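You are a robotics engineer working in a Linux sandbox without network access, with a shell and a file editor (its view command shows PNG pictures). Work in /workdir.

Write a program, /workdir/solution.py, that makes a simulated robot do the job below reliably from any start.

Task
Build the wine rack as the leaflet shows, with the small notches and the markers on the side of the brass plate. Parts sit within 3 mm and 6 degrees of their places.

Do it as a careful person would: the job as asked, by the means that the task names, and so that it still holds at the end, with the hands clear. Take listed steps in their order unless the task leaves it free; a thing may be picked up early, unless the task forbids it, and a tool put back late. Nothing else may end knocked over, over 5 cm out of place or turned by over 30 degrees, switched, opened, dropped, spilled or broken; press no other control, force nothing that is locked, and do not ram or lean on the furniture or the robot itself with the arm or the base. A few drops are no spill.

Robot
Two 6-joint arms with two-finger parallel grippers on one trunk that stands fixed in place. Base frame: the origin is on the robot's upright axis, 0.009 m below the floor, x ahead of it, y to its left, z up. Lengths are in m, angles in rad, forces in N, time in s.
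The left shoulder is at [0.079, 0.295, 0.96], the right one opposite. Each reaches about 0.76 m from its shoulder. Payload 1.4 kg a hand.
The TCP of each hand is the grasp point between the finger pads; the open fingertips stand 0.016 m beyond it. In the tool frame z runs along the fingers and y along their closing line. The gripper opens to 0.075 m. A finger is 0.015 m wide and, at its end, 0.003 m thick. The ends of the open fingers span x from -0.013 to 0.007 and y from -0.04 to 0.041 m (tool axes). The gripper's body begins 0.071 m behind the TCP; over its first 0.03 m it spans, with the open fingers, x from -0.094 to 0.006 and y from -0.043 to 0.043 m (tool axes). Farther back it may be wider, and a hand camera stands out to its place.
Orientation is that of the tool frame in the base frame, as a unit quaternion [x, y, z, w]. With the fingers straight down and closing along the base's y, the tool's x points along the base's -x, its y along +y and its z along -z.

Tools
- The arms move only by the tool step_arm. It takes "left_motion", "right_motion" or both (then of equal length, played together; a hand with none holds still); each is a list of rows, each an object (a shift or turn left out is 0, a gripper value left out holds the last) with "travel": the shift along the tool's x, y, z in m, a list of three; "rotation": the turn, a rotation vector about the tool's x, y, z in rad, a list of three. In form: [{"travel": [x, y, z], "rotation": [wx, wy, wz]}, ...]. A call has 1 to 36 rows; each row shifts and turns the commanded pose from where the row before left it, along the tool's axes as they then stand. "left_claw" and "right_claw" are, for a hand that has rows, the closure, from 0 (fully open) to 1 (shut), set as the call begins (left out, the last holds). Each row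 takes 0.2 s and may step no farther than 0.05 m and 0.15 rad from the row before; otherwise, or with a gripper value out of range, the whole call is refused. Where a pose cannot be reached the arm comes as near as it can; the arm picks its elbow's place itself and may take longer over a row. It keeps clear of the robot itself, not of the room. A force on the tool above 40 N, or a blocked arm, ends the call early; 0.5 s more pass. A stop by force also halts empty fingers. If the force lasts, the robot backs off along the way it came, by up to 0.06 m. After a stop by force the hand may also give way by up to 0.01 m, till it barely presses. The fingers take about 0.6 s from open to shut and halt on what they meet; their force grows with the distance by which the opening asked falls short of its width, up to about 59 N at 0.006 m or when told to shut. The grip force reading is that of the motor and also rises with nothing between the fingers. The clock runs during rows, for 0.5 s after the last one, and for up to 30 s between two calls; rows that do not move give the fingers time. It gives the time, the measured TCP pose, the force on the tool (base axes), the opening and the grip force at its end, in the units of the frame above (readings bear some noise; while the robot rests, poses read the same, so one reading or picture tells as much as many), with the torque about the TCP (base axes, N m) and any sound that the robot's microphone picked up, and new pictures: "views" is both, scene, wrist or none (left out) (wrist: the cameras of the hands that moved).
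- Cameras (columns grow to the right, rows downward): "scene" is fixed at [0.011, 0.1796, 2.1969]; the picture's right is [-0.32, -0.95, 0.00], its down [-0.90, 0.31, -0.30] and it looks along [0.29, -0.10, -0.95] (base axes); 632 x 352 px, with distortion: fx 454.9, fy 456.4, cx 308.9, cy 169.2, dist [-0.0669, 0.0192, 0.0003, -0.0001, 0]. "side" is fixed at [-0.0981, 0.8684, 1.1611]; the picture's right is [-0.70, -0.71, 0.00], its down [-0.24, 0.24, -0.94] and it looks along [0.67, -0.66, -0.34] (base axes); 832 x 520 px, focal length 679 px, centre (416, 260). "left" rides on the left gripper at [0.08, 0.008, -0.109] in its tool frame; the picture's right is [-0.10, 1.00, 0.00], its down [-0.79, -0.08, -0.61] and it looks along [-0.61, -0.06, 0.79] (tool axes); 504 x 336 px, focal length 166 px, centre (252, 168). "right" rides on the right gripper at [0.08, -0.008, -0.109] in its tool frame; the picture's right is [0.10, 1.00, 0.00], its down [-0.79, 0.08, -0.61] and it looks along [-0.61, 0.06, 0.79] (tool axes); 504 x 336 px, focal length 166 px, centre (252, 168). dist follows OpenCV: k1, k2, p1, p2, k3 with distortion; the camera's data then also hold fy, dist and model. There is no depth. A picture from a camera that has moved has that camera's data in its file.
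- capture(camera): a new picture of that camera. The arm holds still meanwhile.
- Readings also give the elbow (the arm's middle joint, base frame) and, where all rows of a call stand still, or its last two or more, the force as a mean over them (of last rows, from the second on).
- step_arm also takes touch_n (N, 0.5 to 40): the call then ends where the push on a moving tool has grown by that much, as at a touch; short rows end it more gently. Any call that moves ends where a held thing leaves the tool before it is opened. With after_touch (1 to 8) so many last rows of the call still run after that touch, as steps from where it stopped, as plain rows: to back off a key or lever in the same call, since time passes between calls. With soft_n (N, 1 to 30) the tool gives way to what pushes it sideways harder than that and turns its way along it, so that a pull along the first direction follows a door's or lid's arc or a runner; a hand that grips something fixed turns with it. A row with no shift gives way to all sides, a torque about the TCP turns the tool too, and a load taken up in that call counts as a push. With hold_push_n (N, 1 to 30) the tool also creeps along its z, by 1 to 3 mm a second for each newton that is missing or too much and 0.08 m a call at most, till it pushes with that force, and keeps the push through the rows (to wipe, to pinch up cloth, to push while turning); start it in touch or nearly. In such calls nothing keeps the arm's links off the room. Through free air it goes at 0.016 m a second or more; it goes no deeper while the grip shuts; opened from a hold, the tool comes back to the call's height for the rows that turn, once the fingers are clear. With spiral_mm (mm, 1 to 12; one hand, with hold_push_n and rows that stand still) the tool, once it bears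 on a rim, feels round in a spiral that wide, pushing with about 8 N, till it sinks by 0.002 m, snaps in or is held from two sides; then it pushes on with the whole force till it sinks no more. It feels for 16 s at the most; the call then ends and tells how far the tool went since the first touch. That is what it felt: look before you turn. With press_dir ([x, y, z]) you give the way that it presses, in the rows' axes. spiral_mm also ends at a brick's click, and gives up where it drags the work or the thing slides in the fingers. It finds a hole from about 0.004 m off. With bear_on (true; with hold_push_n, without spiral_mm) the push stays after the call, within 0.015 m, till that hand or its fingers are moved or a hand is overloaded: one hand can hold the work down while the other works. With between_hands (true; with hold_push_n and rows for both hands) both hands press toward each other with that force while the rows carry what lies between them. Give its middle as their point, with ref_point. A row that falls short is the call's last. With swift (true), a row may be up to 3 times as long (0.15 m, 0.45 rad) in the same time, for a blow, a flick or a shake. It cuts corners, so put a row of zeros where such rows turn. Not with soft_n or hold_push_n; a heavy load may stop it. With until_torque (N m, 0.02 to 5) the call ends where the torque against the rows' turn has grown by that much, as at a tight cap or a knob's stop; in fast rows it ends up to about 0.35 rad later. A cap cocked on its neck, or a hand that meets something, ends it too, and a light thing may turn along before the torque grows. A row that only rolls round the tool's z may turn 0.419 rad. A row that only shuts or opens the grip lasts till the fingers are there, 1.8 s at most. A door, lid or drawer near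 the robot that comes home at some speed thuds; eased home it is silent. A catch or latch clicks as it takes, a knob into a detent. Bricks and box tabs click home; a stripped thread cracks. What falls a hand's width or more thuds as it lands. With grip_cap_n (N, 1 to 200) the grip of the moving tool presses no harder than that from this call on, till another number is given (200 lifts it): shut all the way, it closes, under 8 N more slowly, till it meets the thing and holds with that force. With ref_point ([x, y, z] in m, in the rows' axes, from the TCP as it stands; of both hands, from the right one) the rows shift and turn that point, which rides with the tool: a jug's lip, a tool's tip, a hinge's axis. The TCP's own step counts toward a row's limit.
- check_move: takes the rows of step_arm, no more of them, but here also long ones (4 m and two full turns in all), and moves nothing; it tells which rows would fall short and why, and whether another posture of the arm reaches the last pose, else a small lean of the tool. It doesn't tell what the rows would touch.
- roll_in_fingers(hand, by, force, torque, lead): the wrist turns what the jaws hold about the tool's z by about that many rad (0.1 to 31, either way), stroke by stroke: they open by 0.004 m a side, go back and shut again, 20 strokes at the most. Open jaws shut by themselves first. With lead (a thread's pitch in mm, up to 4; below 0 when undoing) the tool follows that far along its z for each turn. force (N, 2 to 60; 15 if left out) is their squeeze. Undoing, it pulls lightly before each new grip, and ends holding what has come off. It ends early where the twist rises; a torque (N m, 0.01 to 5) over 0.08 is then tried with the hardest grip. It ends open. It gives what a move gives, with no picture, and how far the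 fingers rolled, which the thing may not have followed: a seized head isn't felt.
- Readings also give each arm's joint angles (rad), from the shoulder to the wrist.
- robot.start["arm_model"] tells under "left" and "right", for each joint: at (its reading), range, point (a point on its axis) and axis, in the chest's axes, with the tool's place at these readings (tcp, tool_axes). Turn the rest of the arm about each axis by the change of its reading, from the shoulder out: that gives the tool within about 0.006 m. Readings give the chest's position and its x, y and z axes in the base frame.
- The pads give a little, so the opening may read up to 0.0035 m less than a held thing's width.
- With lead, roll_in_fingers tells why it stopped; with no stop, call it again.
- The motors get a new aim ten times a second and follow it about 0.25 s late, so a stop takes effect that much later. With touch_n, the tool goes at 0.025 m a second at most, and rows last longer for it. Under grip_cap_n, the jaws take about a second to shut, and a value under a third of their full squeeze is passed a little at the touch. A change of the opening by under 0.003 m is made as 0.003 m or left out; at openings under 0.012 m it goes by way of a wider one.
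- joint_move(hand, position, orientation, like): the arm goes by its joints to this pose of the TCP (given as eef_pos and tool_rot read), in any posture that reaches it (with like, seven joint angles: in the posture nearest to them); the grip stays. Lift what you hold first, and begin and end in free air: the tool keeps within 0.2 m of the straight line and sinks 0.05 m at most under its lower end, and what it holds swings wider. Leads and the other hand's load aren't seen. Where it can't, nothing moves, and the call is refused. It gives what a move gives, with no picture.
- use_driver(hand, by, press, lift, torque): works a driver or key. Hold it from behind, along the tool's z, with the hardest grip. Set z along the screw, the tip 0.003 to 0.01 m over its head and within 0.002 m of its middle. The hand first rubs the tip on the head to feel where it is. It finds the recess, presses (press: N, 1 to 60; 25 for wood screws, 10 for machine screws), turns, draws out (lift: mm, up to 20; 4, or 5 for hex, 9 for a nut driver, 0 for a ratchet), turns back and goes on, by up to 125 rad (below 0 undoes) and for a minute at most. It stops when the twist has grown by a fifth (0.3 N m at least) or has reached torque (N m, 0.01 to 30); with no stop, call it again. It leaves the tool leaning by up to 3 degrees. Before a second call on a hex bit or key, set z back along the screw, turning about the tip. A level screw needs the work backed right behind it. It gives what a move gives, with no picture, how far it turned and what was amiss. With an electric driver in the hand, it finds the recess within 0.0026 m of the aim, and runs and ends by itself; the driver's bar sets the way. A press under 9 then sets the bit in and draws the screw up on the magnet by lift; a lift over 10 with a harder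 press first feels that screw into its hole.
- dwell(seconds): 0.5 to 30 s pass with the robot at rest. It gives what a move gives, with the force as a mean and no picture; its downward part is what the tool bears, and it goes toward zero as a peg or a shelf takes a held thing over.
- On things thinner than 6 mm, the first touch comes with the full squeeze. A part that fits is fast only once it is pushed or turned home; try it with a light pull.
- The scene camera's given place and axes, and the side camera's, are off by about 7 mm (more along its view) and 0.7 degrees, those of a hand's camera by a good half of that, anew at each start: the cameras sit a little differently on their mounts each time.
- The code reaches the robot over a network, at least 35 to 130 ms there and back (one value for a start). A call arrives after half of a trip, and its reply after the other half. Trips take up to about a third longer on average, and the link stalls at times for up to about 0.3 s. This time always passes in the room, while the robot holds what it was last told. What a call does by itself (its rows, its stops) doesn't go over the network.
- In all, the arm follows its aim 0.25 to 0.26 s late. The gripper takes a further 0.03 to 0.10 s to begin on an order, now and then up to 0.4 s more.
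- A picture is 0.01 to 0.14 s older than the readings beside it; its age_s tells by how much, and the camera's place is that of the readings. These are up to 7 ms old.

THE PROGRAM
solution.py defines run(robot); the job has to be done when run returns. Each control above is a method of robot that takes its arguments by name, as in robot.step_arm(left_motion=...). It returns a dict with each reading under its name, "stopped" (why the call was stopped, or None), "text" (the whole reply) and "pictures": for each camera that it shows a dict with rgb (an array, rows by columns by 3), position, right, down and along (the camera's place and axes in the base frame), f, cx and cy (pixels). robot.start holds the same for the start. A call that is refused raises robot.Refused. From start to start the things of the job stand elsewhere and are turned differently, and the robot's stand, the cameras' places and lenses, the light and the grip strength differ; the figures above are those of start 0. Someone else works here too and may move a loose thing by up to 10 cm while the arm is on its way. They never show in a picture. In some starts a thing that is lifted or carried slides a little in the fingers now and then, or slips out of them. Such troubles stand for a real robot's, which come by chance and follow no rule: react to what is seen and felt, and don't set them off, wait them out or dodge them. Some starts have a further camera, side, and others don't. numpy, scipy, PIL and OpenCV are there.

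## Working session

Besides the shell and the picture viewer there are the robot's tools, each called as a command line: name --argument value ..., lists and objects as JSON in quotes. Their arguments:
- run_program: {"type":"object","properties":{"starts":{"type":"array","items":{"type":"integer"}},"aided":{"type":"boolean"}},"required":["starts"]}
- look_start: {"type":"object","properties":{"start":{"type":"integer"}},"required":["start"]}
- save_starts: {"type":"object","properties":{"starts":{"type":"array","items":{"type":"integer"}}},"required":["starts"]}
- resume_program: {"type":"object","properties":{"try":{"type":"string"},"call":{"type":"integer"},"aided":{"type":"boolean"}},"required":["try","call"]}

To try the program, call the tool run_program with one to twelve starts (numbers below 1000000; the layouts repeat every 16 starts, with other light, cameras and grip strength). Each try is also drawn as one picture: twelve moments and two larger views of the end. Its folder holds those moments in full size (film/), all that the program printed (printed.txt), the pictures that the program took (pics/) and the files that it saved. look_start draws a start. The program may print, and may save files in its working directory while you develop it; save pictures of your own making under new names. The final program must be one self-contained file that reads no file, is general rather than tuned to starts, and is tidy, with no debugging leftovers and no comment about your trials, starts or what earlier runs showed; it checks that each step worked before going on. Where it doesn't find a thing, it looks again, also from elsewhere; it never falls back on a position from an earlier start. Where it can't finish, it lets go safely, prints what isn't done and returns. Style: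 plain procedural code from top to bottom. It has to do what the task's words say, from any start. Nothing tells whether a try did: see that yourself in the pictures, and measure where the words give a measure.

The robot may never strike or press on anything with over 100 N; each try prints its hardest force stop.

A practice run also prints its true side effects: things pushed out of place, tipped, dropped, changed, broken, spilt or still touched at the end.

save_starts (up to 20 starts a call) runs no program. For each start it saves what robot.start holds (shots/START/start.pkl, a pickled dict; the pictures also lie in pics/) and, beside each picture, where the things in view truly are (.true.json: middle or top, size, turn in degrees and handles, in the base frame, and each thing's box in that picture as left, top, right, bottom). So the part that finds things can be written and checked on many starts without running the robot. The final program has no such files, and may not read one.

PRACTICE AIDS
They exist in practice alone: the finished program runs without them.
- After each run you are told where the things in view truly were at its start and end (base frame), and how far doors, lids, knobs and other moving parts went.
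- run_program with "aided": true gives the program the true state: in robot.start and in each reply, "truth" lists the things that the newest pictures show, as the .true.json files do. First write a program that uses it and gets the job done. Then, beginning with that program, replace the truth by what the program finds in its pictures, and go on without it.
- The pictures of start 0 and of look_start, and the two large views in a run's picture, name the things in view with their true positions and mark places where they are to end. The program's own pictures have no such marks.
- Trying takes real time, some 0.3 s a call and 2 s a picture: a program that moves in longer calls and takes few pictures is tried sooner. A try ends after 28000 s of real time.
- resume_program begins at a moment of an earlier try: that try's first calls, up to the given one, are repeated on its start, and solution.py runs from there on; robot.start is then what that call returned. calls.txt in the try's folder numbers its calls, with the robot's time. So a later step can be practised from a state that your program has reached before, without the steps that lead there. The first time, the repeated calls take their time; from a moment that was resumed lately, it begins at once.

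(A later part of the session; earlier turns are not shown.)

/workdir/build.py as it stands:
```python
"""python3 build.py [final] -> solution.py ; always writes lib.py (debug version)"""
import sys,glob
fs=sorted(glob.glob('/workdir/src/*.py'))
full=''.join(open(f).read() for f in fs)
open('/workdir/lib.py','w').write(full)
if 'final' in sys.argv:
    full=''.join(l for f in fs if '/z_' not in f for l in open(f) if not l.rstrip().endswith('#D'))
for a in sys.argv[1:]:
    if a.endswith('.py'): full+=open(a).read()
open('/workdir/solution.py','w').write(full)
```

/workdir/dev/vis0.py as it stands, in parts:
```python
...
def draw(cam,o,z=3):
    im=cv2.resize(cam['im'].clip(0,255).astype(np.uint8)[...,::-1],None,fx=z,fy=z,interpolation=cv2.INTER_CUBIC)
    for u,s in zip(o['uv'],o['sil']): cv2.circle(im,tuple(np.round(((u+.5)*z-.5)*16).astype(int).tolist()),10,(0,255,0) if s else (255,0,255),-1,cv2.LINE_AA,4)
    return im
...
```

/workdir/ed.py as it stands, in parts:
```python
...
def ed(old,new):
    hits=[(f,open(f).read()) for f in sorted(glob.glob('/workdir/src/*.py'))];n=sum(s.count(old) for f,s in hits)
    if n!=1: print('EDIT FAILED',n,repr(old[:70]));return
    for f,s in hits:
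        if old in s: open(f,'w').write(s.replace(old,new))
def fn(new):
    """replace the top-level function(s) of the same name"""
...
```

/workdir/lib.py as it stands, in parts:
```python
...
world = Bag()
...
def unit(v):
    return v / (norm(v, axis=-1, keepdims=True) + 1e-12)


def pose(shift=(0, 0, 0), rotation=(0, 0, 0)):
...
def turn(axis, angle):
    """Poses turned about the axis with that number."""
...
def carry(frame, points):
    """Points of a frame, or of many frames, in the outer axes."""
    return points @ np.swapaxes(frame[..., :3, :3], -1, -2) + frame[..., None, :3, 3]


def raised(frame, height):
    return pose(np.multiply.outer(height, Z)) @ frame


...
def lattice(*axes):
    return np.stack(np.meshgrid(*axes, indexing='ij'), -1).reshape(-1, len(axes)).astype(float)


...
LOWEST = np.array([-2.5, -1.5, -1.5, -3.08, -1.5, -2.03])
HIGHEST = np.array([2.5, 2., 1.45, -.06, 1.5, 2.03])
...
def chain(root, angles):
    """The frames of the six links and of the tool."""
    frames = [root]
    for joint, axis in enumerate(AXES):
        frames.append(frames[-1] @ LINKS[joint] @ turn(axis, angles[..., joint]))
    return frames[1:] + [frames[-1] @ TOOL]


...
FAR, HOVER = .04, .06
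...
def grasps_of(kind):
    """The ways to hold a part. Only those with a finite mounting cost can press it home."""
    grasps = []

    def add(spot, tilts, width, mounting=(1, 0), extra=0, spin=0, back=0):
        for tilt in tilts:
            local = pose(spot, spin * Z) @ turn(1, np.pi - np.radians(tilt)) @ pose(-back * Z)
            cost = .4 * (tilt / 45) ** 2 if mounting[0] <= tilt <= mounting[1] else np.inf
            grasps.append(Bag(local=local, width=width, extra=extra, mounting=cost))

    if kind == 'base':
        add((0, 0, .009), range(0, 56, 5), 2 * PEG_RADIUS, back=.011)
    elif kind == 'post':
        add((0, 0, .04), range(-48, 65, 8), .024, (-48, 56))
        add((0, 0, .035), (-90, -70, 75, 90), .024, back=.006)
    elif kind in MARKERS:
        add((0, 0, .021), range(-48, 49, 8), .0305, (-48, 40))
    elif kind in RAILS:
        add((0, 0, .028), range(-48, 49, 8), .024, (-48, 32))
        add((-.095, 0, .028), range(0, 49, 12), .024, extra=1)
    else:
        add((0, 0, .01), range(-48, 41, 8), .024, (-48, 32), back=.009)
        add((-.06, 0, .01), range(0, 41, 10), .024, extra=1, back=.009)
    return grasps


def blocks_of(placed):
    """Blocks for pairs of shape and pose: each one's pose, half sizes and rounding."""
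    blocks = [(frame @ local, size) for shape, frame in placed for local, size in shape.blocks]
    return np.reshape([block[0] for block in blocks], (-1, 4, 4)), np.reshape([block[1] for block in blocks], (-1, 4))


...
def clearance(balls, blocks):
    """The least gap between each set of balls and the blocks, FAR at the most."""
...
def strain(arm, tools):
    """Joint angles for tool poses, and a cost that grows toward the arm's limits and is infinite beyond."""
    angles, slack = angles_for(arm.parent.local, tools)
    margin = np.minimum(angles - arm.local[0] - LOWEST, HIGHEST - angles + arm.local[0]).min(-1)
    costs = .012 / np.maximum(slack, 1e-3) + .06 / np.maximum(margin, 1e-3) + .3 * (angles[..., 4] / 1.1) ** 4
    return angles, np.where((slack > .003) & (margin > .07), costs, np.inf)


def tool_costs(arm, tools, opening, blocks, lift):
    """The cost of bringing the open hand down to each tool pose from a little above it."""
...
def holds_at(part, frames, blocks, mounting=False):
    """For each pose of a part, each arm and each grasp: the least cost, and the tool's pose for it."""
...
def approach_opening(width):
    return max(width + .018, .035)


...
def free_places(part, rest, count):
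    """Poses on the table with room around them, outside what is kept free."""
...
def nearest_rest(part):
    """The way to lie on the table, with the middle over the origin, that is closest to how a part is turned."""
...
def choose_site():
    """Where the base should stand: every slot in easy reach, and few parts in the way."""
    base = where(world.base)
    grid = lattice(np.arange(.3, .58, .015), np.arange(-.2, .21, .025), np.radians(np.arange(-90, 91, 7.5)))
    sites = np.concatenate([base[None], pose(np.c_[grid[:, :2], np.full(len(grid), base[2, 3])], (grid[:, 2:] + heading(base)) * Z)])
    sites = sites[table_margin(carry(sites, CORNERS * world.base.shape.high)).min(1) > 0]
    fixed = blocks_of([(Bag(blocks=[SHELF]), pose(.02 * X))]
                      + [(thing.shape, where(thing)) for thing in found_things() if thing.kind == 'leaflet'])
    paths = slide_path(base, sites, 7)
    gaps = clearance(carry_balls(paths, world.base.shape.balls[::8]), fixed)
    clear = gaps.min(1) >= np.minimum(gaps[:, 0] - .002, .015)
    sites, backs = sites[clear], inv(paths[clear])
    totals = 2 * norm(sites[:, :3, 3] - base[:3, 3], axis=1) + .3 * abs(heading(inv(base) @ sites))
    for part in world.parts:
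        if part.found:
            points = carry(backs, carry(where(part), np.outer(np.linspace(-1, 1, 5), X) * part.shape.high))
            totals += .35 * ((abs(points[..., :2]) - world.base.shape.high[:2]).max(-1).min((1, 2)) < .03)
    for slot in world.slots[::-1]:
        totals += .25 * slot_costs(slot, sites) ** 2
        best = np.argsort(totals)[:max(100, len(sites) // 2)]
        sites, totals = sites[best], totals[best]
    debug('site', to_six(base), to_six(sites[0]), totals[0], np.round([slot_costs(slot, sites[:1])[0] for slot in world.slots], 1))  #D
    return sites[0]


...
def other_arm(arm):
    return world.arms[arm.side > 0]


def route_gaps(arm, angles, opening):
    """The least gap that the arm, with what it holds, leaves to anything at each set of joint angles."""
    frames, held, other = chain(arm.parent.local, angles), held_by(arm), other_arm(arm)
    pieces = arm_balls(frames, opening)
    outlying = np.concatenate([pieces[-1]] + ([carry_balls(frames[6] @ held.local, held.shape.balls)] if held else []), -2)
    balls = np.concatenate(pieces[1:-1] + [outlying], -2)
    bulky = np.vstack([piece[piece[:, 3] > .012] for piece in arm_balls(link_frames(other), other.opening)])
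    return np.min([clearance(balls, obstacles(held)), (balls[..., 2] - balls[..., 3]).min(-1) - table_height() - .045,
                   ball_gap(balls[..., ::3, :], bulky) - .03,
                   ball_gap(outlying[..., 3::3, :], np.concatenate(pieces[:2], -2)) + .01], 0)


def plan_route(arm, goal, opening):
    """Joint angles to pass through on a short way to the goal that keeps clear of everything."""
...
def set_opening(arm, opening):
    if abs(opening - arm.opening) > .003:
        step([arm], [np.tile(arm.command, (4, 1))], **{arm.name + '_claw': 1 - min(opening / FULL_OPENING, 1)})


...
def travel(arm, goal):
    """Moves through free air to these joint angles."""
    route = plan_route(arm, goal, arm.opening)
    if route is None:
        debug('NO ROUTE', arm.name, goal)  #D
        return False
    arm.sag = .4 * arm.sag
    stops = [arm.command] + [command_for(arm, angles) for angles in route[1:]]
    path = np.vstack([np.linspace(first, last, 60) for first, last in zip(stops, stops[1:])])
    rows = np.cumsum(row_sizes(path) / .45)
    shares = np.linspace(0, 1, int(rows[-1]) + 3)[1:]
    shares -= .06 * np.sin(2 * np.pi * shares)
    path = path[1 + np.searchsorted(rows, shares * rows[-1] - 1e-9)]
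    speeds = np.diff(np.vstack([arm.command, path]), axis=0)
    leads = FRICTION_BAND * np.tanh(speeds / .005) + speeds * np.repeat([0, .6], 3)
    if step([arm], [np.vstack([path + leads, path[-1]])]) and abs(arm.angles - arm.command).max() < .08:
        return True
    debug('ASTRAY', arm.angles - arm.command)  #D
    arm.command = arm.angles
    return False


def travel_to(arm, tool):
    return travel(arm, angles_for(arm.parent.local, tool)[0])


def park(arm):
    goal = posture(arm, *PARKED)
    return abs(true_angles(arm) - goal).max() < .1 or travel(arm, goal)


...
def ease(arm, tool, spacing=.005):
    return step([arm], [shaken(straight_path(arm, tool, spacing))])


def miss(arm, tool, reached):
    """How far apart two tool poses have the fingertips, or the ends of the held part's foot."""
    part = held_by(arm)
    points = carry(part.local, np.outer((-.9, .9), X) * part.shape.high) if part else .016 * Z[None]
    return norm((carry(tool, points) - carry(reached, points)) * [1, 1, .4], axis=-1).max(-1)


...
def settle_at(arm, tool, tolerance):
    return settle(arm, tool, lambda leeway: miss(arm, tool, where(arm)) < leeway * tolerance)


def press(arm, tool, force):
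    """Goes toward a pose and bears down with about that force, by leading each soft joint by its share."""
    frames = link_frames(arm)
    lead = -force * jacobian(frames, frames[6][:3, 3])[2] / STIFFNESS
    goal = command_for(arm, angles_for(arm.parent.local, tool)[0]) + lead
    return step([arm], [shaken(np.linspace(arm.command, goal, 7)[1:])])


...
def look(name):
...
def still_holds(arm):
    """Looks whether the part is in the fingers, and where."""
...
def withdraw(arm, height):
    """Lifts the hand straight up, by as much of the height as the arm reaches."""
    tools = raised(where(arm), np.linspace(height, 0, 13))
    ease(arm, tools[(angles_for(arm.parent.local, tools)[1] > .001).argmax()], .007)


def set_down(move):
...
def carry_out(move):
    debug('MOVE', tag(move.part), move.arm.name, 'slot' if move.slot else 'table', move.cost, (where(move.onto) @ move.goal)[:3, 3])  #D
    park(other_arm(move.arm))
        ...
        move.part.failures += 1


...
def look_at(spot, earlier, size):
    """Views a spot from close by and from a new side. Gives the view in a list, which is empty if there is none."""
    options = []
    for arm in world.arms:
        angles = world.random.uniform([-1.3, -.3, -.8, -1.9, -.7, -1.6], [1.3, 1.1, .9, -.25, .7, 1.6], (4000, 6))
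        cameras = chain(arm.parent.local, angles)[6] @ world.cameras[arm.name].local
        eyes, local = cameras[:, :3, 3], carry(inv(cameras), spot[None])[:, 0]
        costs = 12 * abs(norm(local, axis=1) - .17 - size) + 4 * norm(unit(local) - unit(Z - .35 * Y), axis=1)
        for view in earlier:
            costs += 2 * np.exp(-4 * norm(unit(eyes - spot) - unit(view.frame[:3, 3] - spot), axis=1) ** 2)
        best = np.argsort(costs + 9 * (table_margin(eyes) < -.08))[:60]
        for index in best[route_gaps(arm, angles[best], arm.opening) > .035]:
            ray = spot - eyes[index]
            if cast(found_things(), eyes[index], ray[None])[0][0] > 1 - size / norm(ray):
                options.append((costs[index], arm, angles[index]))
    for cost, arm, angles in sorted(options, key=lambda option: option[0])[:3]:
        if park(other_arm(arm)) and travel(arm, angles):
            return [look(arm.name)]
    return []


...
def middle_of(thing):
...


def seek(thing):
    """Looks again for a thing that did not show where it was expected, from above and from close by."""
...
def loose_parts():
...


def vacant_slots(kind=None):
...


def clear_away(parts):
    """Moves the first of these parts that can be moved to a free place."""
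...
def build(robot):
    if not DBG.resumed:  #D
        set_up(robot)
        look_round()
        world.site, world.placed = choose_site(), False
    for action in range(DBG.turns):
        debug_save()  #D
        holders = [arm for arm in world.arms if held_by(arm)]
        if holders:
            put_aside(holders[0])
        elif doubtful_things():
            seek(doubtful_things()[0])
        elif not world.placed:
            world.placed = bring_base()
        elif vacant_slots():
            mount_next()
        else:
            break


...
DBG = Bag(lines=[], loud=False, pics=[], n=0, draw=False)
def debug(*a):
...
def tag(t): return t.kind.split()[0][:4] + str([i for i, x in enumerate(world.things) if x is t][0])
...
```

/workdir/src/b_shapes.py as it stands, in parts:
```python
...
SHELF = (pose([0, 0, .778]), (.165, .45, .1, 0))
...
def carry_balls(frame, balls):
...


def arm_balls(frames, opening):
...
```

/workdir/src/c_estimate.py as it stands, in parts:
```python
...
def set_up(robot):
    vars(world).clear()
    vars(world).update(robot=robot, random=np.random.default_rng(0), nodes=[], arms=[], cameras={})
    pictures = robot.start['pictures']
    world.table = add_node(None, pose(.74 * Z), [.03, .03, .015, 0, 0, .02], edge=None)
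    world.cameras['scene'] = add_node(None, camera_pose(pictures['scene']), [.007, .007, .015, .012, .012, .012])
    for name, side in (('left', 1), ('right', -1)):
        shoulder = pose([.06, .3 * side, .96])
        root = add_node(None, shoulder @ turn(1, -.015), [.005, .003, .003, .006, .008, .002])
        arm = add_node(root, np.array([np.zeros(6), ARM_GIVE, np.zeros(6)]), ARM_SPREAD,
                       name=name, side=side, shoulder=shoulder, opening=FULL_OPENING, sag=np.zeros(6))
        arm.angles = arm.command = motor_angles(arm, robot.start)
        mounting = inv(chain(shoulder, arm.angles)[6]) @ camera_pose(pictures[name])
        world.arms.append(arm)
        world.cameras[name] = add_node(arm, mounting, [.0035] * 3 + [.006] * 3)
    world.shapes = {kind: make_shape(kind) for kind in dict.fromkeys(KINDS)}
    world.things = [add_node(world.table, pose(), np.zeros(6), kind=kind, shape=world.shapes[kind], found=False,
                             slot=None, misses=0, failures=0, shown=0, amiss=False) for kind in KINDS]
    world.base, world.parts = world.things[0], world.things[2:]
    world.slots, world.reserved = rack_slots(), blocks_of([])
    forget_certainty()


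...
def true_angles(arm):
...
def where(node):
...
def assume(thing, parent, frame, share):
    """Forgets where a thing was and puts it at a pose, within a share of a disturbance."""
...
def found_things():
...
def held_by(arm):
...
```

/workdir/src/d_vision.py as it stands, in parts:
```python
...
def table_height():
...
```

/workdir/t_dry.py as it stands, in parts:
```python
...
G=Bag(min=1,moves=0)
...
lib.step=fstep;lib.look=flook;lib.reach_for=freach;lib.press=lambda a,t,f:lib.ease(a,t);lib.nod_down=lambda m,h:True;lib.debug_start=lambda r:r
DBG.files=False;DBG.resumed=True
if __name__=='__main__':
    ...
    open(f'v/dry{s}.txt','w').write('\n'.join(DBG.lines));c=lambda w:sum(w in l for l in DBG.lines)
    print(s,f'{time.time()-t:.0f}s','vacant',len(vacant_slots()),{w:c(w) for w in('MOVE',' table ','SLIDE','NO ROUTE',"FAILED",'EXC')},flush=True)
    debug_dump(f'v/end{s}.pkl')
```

View /workdir/v/a.png

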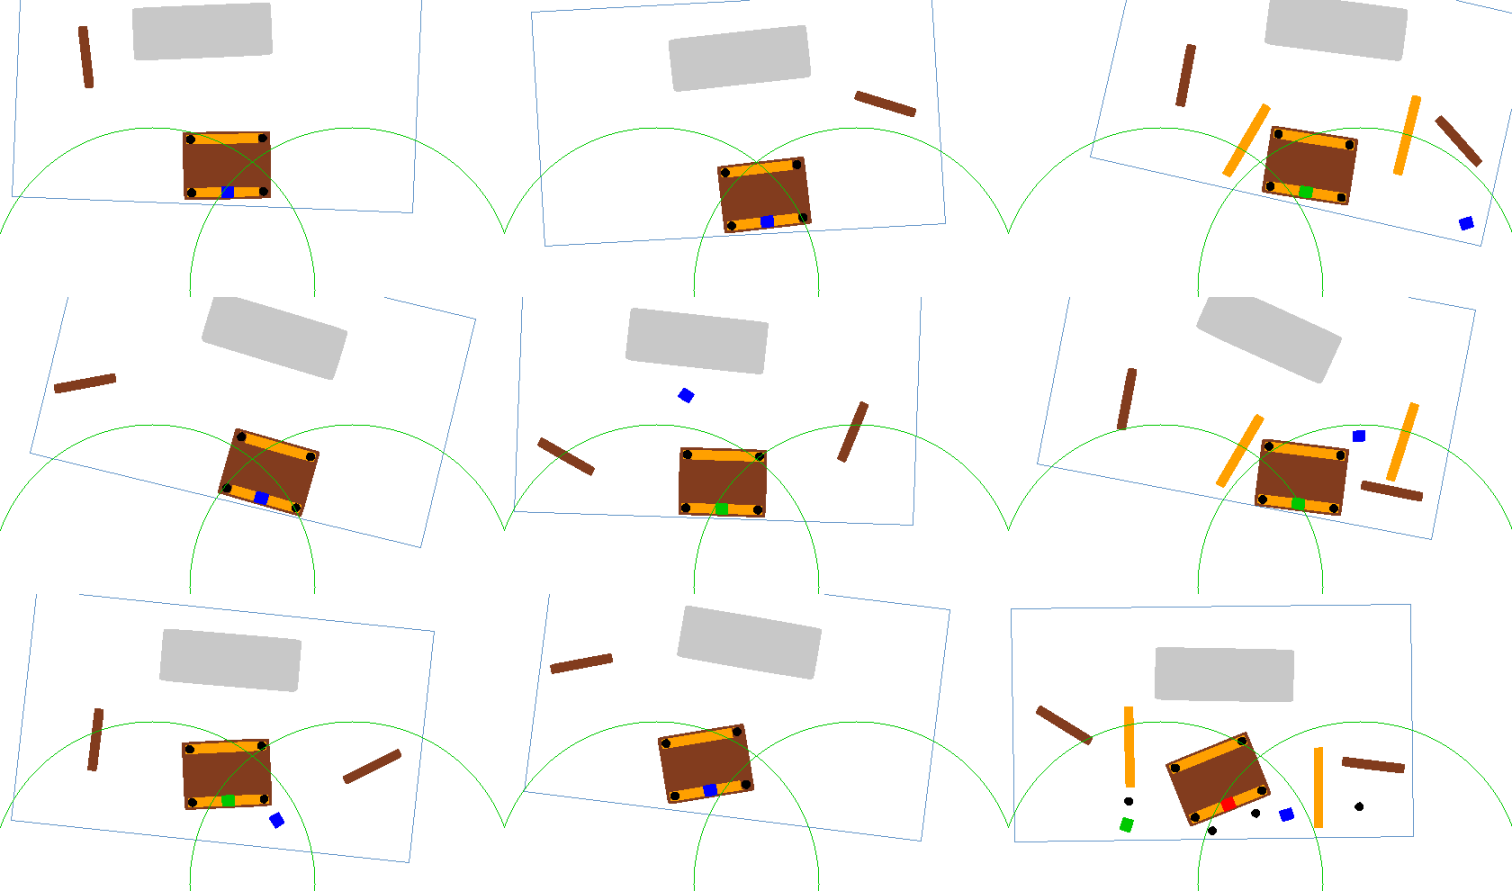

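```bash
cd /workdir && python3 - <<'EOF'
from ed import *
fn('''def plan_route(arm, goal):
    """Joint angles to pass through on a short way to the goal that keeps clear of everything."""
    ends = np.array([true_angles(arm), goal])
    tools, end_gaps = chain(arm.parent.local, ends)[6], route_gaps(arm, ends)
    inward = unit((arm.shoulder[:3, 3] - tools[:, :3, 3]) * [1, 1, 0])
    routes = np.linspace(*ends, 5)[None]
    for generation in range(45):
        angles = np.concatenate([np.linspace(routes[:, leg], routes[:, leg + 1], 15, axis=1)[:, 1:] for leg in range(4)], 1)
        from_ends = norm(chain(arm.parent.local, angles)[6][..., None, :3, 3] - tools[:, :3, 3], axis=-1)
        lack = np.maximum(np.minimum((end_gaps - .002 + .25 * from_ends).min(-1), .035) - route_gaps(arm, angles), 0)
        legs = norm(np.diff(routes, axis=1) * [.4, .4, .3, .15, .1, .05], axis=2)
        worst = lack.max(1)
        order = np.argsort((legs * (1 + 100 * lack.reshape(-1, 4, 14).mean(2))).sum(1) + 10 * worst + 2000 * worst ** 2)
        best, shortfall = routes[order[0]], worst[order[0]]
        if shortfall < .001 + .0003 * generation and generation not in (1, 2, 3):
            break
        rises, pulls = world.random.random((2, 60, 2, 1)) ** 2
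        shifts = .3 * rises * Z + .25 * pulls ** 2 * inward + world.random.normal(size=(60, 2, 3)) * .03 * pulls
        vias, costs = strain(arm, pose(shifts) @ tools)
        vias = vias[np.isfinite(costs).all(1)][:30 if generation < 2 else 10]
        middles = vias.mean(1) + world.random.random((len(vias), 1)) ** 3 * [0, -.9, 0, .6, 0, 0]
        nudges = world.random.normal(size=(20, 3, 6)) * .3 * world.random.random((20, 3, 1)) ** 3
        vias = np.concatenate([np.insert(vias, 1, middles, axis=1), routes[world.random.choice(order[:3], 20), 1:4] + nudges])
        vias = np.clip(vias, LOWEST + .07 + arm.local[0], HIGHEST - .07 + arm.local[0])
        routes = np.concatenate([routes[order[:3]], np.insert(vias, [0, 3], ends, axis=1)])
    debug('   route', generation, shortfall, end_gaps) if generation > 8 else None  #D
    return best if shortfall < .02 else None


def rack_bulk(kind=None):
    """A block round the rack at its site, as high as it is now or when the last part of a kind is due."""
    slot = (vacant_slots(kind) or world.slots[-1:])[-1 if kind else 0]
    top = slot.local[2, 3] + world.shapes[slot.kind].high[2]
    return Bag(blocks=[(pose(), (*world.base.shape.high[:2] + .008, top, 0))]), world.site


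def fixtures():
    """Shapes and poses of what stays where it is."""
    leaflets = [(thing.shape, where(thing)) for thing in found_things() if thing.kind == 'leaflet']
    return leaflets + [(Bag(blocks=[SHELF]), np.eye(4))]


def obstacles(ignored=None, more=()):
    placed = [(thing.shape, where(thing)) for thing in found_things() if thing is not ignored and thing.kind != 'leaflet']
    return blocks_of(placed + fixtures() + list(more))


def plan_move(part, slots, rack, must_rest=False, direct=False):
    """The first move of the cheapest way to bring a part to one of the slots, by way of the table if need be."""
    start, start_tools = holds_at(part, where(part)[None], obstacles(part))
    start += 2 * np.isinf(holds_at(part, where(part)[None], blocks_of([rack_bulk()]))[0]) * world.placed
    start += min(part.failures, 4) * (.4 * world.random.random(start.shape) + world.random.random((2, 1)))
    goal, goal_tools = holds_at(part, world.site @ np.array([slot.local for slot in slots]), rack, True)
    onward, tools, resting = goal, goal_tools, must_rest or (not direct and (start + goal).min() > 5)
    if resting and np.isfinite(start).any():
        rests = [pose()] + ([] if where(part)[2, 2] > .9 else [nearest_rest(part)])
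        places = np.concatenate([free_places(part, rest, 120 if part.kind == 'post' else 500) for rest in rests])
        between, between_tools = holds_at(part, places, obstacles(part, [rack_bulk(part.kind if must_rest else None)]))
        remaining = goal.min(0)
        for stop in range(3):
            from_place = 2.5 + (between + remaining).min((1, 2))
            remaining = np.minimum(remaining, (between + from_place[:, None, None]).min(0, initial=np.inf))
        from_place = np.minimum(from_place, 20 if must_rest else np.inf) + 2 * norm(places[:, :3, 3] - where(part)[:3, 3], axis=1)
        detour = between + from_place[:, None, None]
        resting = must_rest or (start + detour).min(initial=np.inf) < (start + goal).min()
        if resting:
            onward, tools = detour, between_tools
    costs = start + onward
    if not np.isfinite(costs).any():
        return None
    place, arm, grasp = np.unravel_index(costs.argmin(), costs.shape)
    grip = inv(where(part)) @ start_tools[0, arm, grasp]
    goal = inv(where(world.table) if resting else world.site) @ tools[place, arm, grasp] @ inv(grip)
    return Bag(part=part, arm=world.arms[arm], width=grasps_of(part.kind)[grasp].width, grip=grip, goal=goal,
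               cost=costs.min(), onto=world.table if resting else world.base, slot=None if resting else slots[place])


def plan_raking(part):
    """An arm, the pose in which its shut fingers reach behind a far part or else onto it, and the way to draw."""
    options, frame, shape = [], where(part), part.shape
    shares, beyond, tilts, rolls = lattice(np.linspace(-.8, .8, 9), (0, .025, .03, .035, .04, .045, .05),
                                           np.radians(np.arange(30, 71, 5)), np.radians(np.arange(-90, 91, 45))).T
    spots = carry(frame, shape.middle + np.outer(shares * shape.high[0], X))
    heights = np.where(beyond, table_height() + .008, carry(frame, shape.inside)[:, 2].max() + .006)
    for arm in world.arms:
        bearings = turn(2, np.arctan2(*(spots - arm.shoulder[:3, 3]).T[1::-1]))
        tips = np.c_[(spots + beyond[:, None] * bearings[:, :3, 0])[:, :2], heights]
        tools = pose(tips) @ bearings @ turn(1, -tilts) @ turn(2, rolls) @ turn(1, np.pi) @ pose(-.016 * Z)
        costs = np.where(beyond, tool_costs(arm, tools, 0, obstacles(), HOVER),
                         tool_costs(arm, tools, 0, obstacles(part), HOVER) + 6) + 4 * abs(shares)
        best = costs.argmin()
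        pulls = pose(np.outer(np.arange(0, .26, .01), -bearings[best, :3, 0]))
        gaps = clearance(carry_balls(pulls @ frame, shape.balls), obstacles(part))
        free = (gaps > min(gaps[0] - .004, .02)) & np.isfinite(tool_costs(arm, pulls @ tools[best], 0, obstacles(part), HOVER))
        free &= norm((pulls @ tools[best] - arm.shoulder)[:, :2, 3], axis=1) > .47
        if free[:6].all():
            options.append((costs[best], arm, tools[best], pulls[np.cumprod(free).sum() - 1]))
    return min(options, key=lambda option: option[0])[1:] if options else None


def is_in_the_way(part, margin):
    """Whether the base would push a part, or the growing rack would shut it off."""
    if clearance(carry_balls(where(part), part.shape.balls), world.reserved) < margin:
        return True
    return picking_cost(part, blocks_of(fixtures() + [rack_bulk(part.kind)])) > 2 + picking_cost(part, blocks_of(fixtures()))


def picking_cost(part, blocks):
    return holds_at(part, where(part)[None], blocks)[0].min()


def put_aside(arm):
    """Sets a part that could not be mounted on the table, as it is held."""
    part = held_by(arm)
    debug('ASIDE', tag(part))  #D
    if still_holds(arm) or part.found:
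        places = free_places(part, nearest_rest(part), 600)
        blocks = obstacles(part, [rack_bulk()])
        costs = tool_costs(arm, places @ inv(part.local), approach_opening(arm.opening), blocks, HOVER)
        if np.isfinite(costs).any():
            set_down(Bag(arm=arm, part=part, onto=world.table, goal=inv(where(world.table)) @ places[costs.argmin()]))


def rake_in(part):
    """Draws a part that lies too far off for a grasp toward the robot. Tells whether there was a way to."""
    plan = plan_raking(part)
    if not plan:
        return False
    arm, tool, pull = plan
    debug('RAKE', tag(part), arm.name, tool[:3, 2:].T.ravel(), pull[:3, 3])  #D
    grip = inv(where(part)) @ tool
    park(other_arm(arm))
    set_opening(arm, 0)
    if travel_to(arm, raised(tool, HOVER)):
        look(arm.name)
        if not part.amiss and miss(arm, tool, where(part) @ grip) < .008:
            tool = where(part) @ grip
            if settle_at(arm, raised(tool, .003), .003) and press(arm, raised(tool, -.006), 0):
                ease(arm, pull @ raised(tool, -.006), .008)
            withdraw(arm, HOVER)
            part.found, part.misses = False, 2
    part.failures += .5
    return True


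def mount_next():
    """Does the next thing toward filling a slot of the current step, the farthest first."""
    world.site = where(world.base)
    world.reserved = blocks_of([(world.base.shape, world.site)])
    slots = [slot for slot in vacant_slots() if slot.step == vacant_slots()[0].step]
    slot = max(slots, key=lambda slot: (world.site @ slot.local)[0, 3])
    parts = [part for part in loose_parts() if part.kind == slot.kind]
    for direct in (True, False):
        moves = [plan_move(part, [slot], obstacles(part), direct=direct) for part in parts]
        moves = [move for move in moves if move and (move.cost < 5 or not direct)]
        if moves:
            carry_out(min(moves, key=lambda move: move.cost + move.part.failures))
            return
    if not (any(make_way_to(part) for part in parts)
            or any(seek(part) for part in world.parts if part.kind == slot.kind and not part.found)):
        raise RuntimeError(f'no {slot.kind} can be brought to the rack')


def make_way_to(part):
    """Clears away a neighbour that keeps the hand from a part, or draws the part nearer."""
    if np.isinf(picking_cost(part, blocks_of(fixtures() + [rack_bulk()]))) and rake_in(part):
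        return True
    others = [other for other in loose_parts() if other is not part and norm(middle_of(other) - middle_of(part)) < .2]
    others.sort(key=lambda other: norm(middle_of(other) - middle_of(part))
                - min(picking_cost(part, blocks_of(fixtures() + [(other.shape, where(other))])), 9))
    return clear_away(others) or rake_in(part)
''')
ed("""    fixed = blocks_of([(Bag(blocks=[SHELF]), pose(.02 * X))]
                      + [(thing.shape, where(thing)) for thing in found_things() if thing.kind == 'leaflet'])
""","")
ed("world.base.shape.balls[::8]), fixed)","world.base.shape.balls[::8]), blocks_of(fixtures()))")
ed("np.minimum(gaps[:, 0] - .002, .015)","np.minimum(gaps[:, 0] - .002, .03)")
ed("def route_gaps(arm, angles, opening):","def route_gaps(arm, angles):")
ed("    pieces = arm_balls(frames, opening)\n    outlying","    pieces = arm_balls(frames, arm.opening)\n    outlying")
ed("plan_route(arm, goal, arm.opening)","plan_route(arm, goal)")
ed("route_gaps(arm, angles[best], arm.opening)","route_gaps(arm, angles[best])")
ed("        add((0, 0, .021), range(-48, 49, 8), .0305, (-48, 40))\n","        add((0, 0, .021), range(-48, 49, 8), .0305, (-48, 40))\n        add((0, 0, .024), range(-48, 49, 12), .0356, extra=1.5, spin=np.pi / 2)\n")
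ed("        add((-.06, 0, .01), range(0, 41, 10), .024, extra=1, back=.009)\n","        add((-.055, 0, .01), range(0, 41, 10), .024, extra=.7, back=.009)\n        add((-.078, 0, .012), range(30, 49, 3), .024, extra=1.5, back=.009)\n")
ed("        add((-.095, 0, .028), range(0, 49, 12), .024, extra=1)\n","        add((-.085, 0, .028), range(0, 49, 12), .024, extra=1)\n        add((-.108, 0, .031), range(42, 55, 3), .024, extra=2, back=.003)\n")
ed("nodes=[], arms=[], cameras={})","nodes=[], arms=[], cameras={}, placed=False)")
ed("world.site, world.placed = choose_site(), False","world.site = choose_site()")
EOF
python3 - <<'EOF'
s=open('/workdir/t_dry.py').read()
s=s.replace("DBG.files=False","""pr=lib.plan_raking
def frake(part):
    G.plan=pr(part);return G.plan
def fseek(t):
    assume(t,world.table,pose(.88*G.plan[2][:3,3])@where(t),.3);t.misses=0;return True
lib.plan_raking=frake;lib.seek=fseek
DBG.files=False""").replace("'SLIDE',","'SLIDE','RAKE','  route',")
open('/workdir/t_dry.py','w').write(s)
EOF
cat > dry.sh <<'EOF'
python3 build.py; (python3 t_dry.py 16 17 18 19 20 21 22 23 > v/o1.txt &  python3 t_dry.py 24 25 26 27 28 29 30 31 > v/o2.txt; wait); cat v/o1.txt v/o2.txt | grep -v "rack is built\|Not mounted" | tr -d "':,{}"
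EOF
sh dry.sh; grep -h RAKE v/dry*.txt
```

```text
added rack_bulk
added fixtures
added plan_raking
added picking_cost
added rake_in
added make_way_to
16 19s vacant 0 MOVE 26  table  7 SLIDE 1 RAKE 0   route 0 NO ROUTE 0 FAILED 0 EXC 0
17 19s vacant 0 MOVE 26  table  7 SLIDE 1 RAKE 0   route 0 NO ROUTE 0 FAILED 0 EXC 0
18 19s vacant 0 MOVE 27  table  8 SLIDE 1 RAKE 0   route 0 NO ROUTE 0 FAILED 0 EXC 0
19 17s vacant 0 MOVE 23  table  4 SLIDE 1 RAKE 1   route 0 NO ROUTE 0 FAILED 0 EXC 0
20 26s vacant 0 MOVE 32  table  13 SLIDE 1 RAKE 0   route 0 NO ROUTE 0 FAILED 0 EXC 0
21 16s vacant 0 MOVE 24  table  5 SLIDE 1 RAKE 0   route 0 NO ROUTE 0 FAILED 0 EXC 0
22 25s vacant 0 MOVE 29  table  10 SLIDE 1 RAKE 1   route 0 NO ROUTE 0 FAILED 0 EXC 0
23 21s vacant 0 MOVE 29  table  10 SLIDE 1 RAKE 0   route 0 NO ROUTE 0 FAILED 0 EXC 0
24 16s vacant 0 MOVE 24  table  5 SLIDE 1 RAKE 0   route 0 NO ROUTE 0 FAILED 0 EXC 0
25 16s vacant 0 MOVE 23  table  4 SLIDE 1 RAKE 0   route 0 NO ROUTE 0 FAILED 0 EXC 0
26 16s vacant 0 MOVE 25  table  6 SLIDE 2 RAKE 0   route 0 NO ROUTE 0 FAILED 0 EXC 0
27 60s vacant 5 MOVE 56  table  42 SLIDE 1 RAKE 1   route 0 NO ROUTE 0 FAILED 0 EXC 0
28 16s vacant 0 MOVE 25  table  6 SLIDE 1 RAKE 0   route 0 NO ROUTE 0 FAILED 0 EXC 0
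29 17s vacant 0 MOVE 25  table  6 SLIDE 1 RAKE 0   route 0 NO ROUTE 0 FAILED 0 EXC 0
30 21s vacant 0 MOVE 27  table  8 SLIDE 1 RAKE 1   route 0 NO ROUTE 0 FAILED 0 EXC 0
31 16s vacant 0 MOVE 25  table  6 SLIDE 1 RAKE 0   route 0 NO ROUTE 0 FAILED 0 EXC 0
[0] RAKE top8 right [ 0.635 -0.1   -0.766  0.659 -0.395  0.764] [-0.128  0.02  -0.   ]
[0] RAKE top9 left [ 0.611  0.201 -0.766  0.706  0.512  0.752] [-0.199 -0.066 -0.   ]
[0] RAKE bott7 left [ 0.865  0.043 -0.5    0.652  0.33   0.796] [-0.12  -0.006 -0.   ]
[0] RAKE top9 left [ 0.89   0.301 -0.342  0.708  0.519  0.766] [-0.171 -0.058 -0.   ]
```

```bash
cd /workdir && ls && wc -l src/*.py && cat cfg.json && cat build.py && cat dry.sh
```

```text
ba0.pkl
ba0.py
ba1.py
ba12.pkl
ba15.pkl
ba5.pkl
build.py
cfg.json
dev
dry.sh
ed.py
exp_id.py
exp_survey.py
g1.py
km.py
km2.py
lay.py
lib.py
mont.py
old
pics
runs
sh.py
shots
solution.py
src
st.py
start0
t_bias.py
t_col.py
t_dry.py
t_end.py
t_geo.py
t_id.py
t_id2.py
t_id3.py
t_j.py
t_s2.py
t_site.py
t_survey.py
v
  156 src/a_core.py
  137 src/b_shapes.py
  161 src/c_estimate.py
  326 src/d_vision.py
  212 src/e_find.py
  338 src/f_plan.py
  142 src/g_move.py
  235 src/h_act.py
  198 src/i_run.py
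   59 src/z_debug.py
 1964 total
{"turns": 5, "state": "/workdir/runs/013_start16/state0234.pkl","exec":"world.arms[1].command=world.arms[1].angles;world.things[15].found=False"}
"""python3 build.py [final] -> solution.py ; always writes lib.py (debug version)"""
import sys,glob
fs=sorted(glob.glob('/workdir/src/*.py'))
full=''.join(open(f).read() for f in fs)
open('/workdir/lib.py','w').write(full)
if 'final' in sys.argv:
    full=''.join(l for f in fs if '/z_' not in f for l in open(f) if not l.rstrip().endswith('#D'))
for a in sys.argv[1:]:
    if a.endswith('.py'): full+=open(a).read()
open('/workdir/solution.py','w').write(full)
python3 build.py; (python3 t_dry.py 16 17 18 19 20 21 22 23 > v/o1.txt &  python3 t_dry.py 24 25 26 27 28 29 30 31 > v/o2.txt; wait); cat v/o1.txt v/o2.txt | grep -v "rack is built\|Not mounted" | tr -d "':,{}"
```

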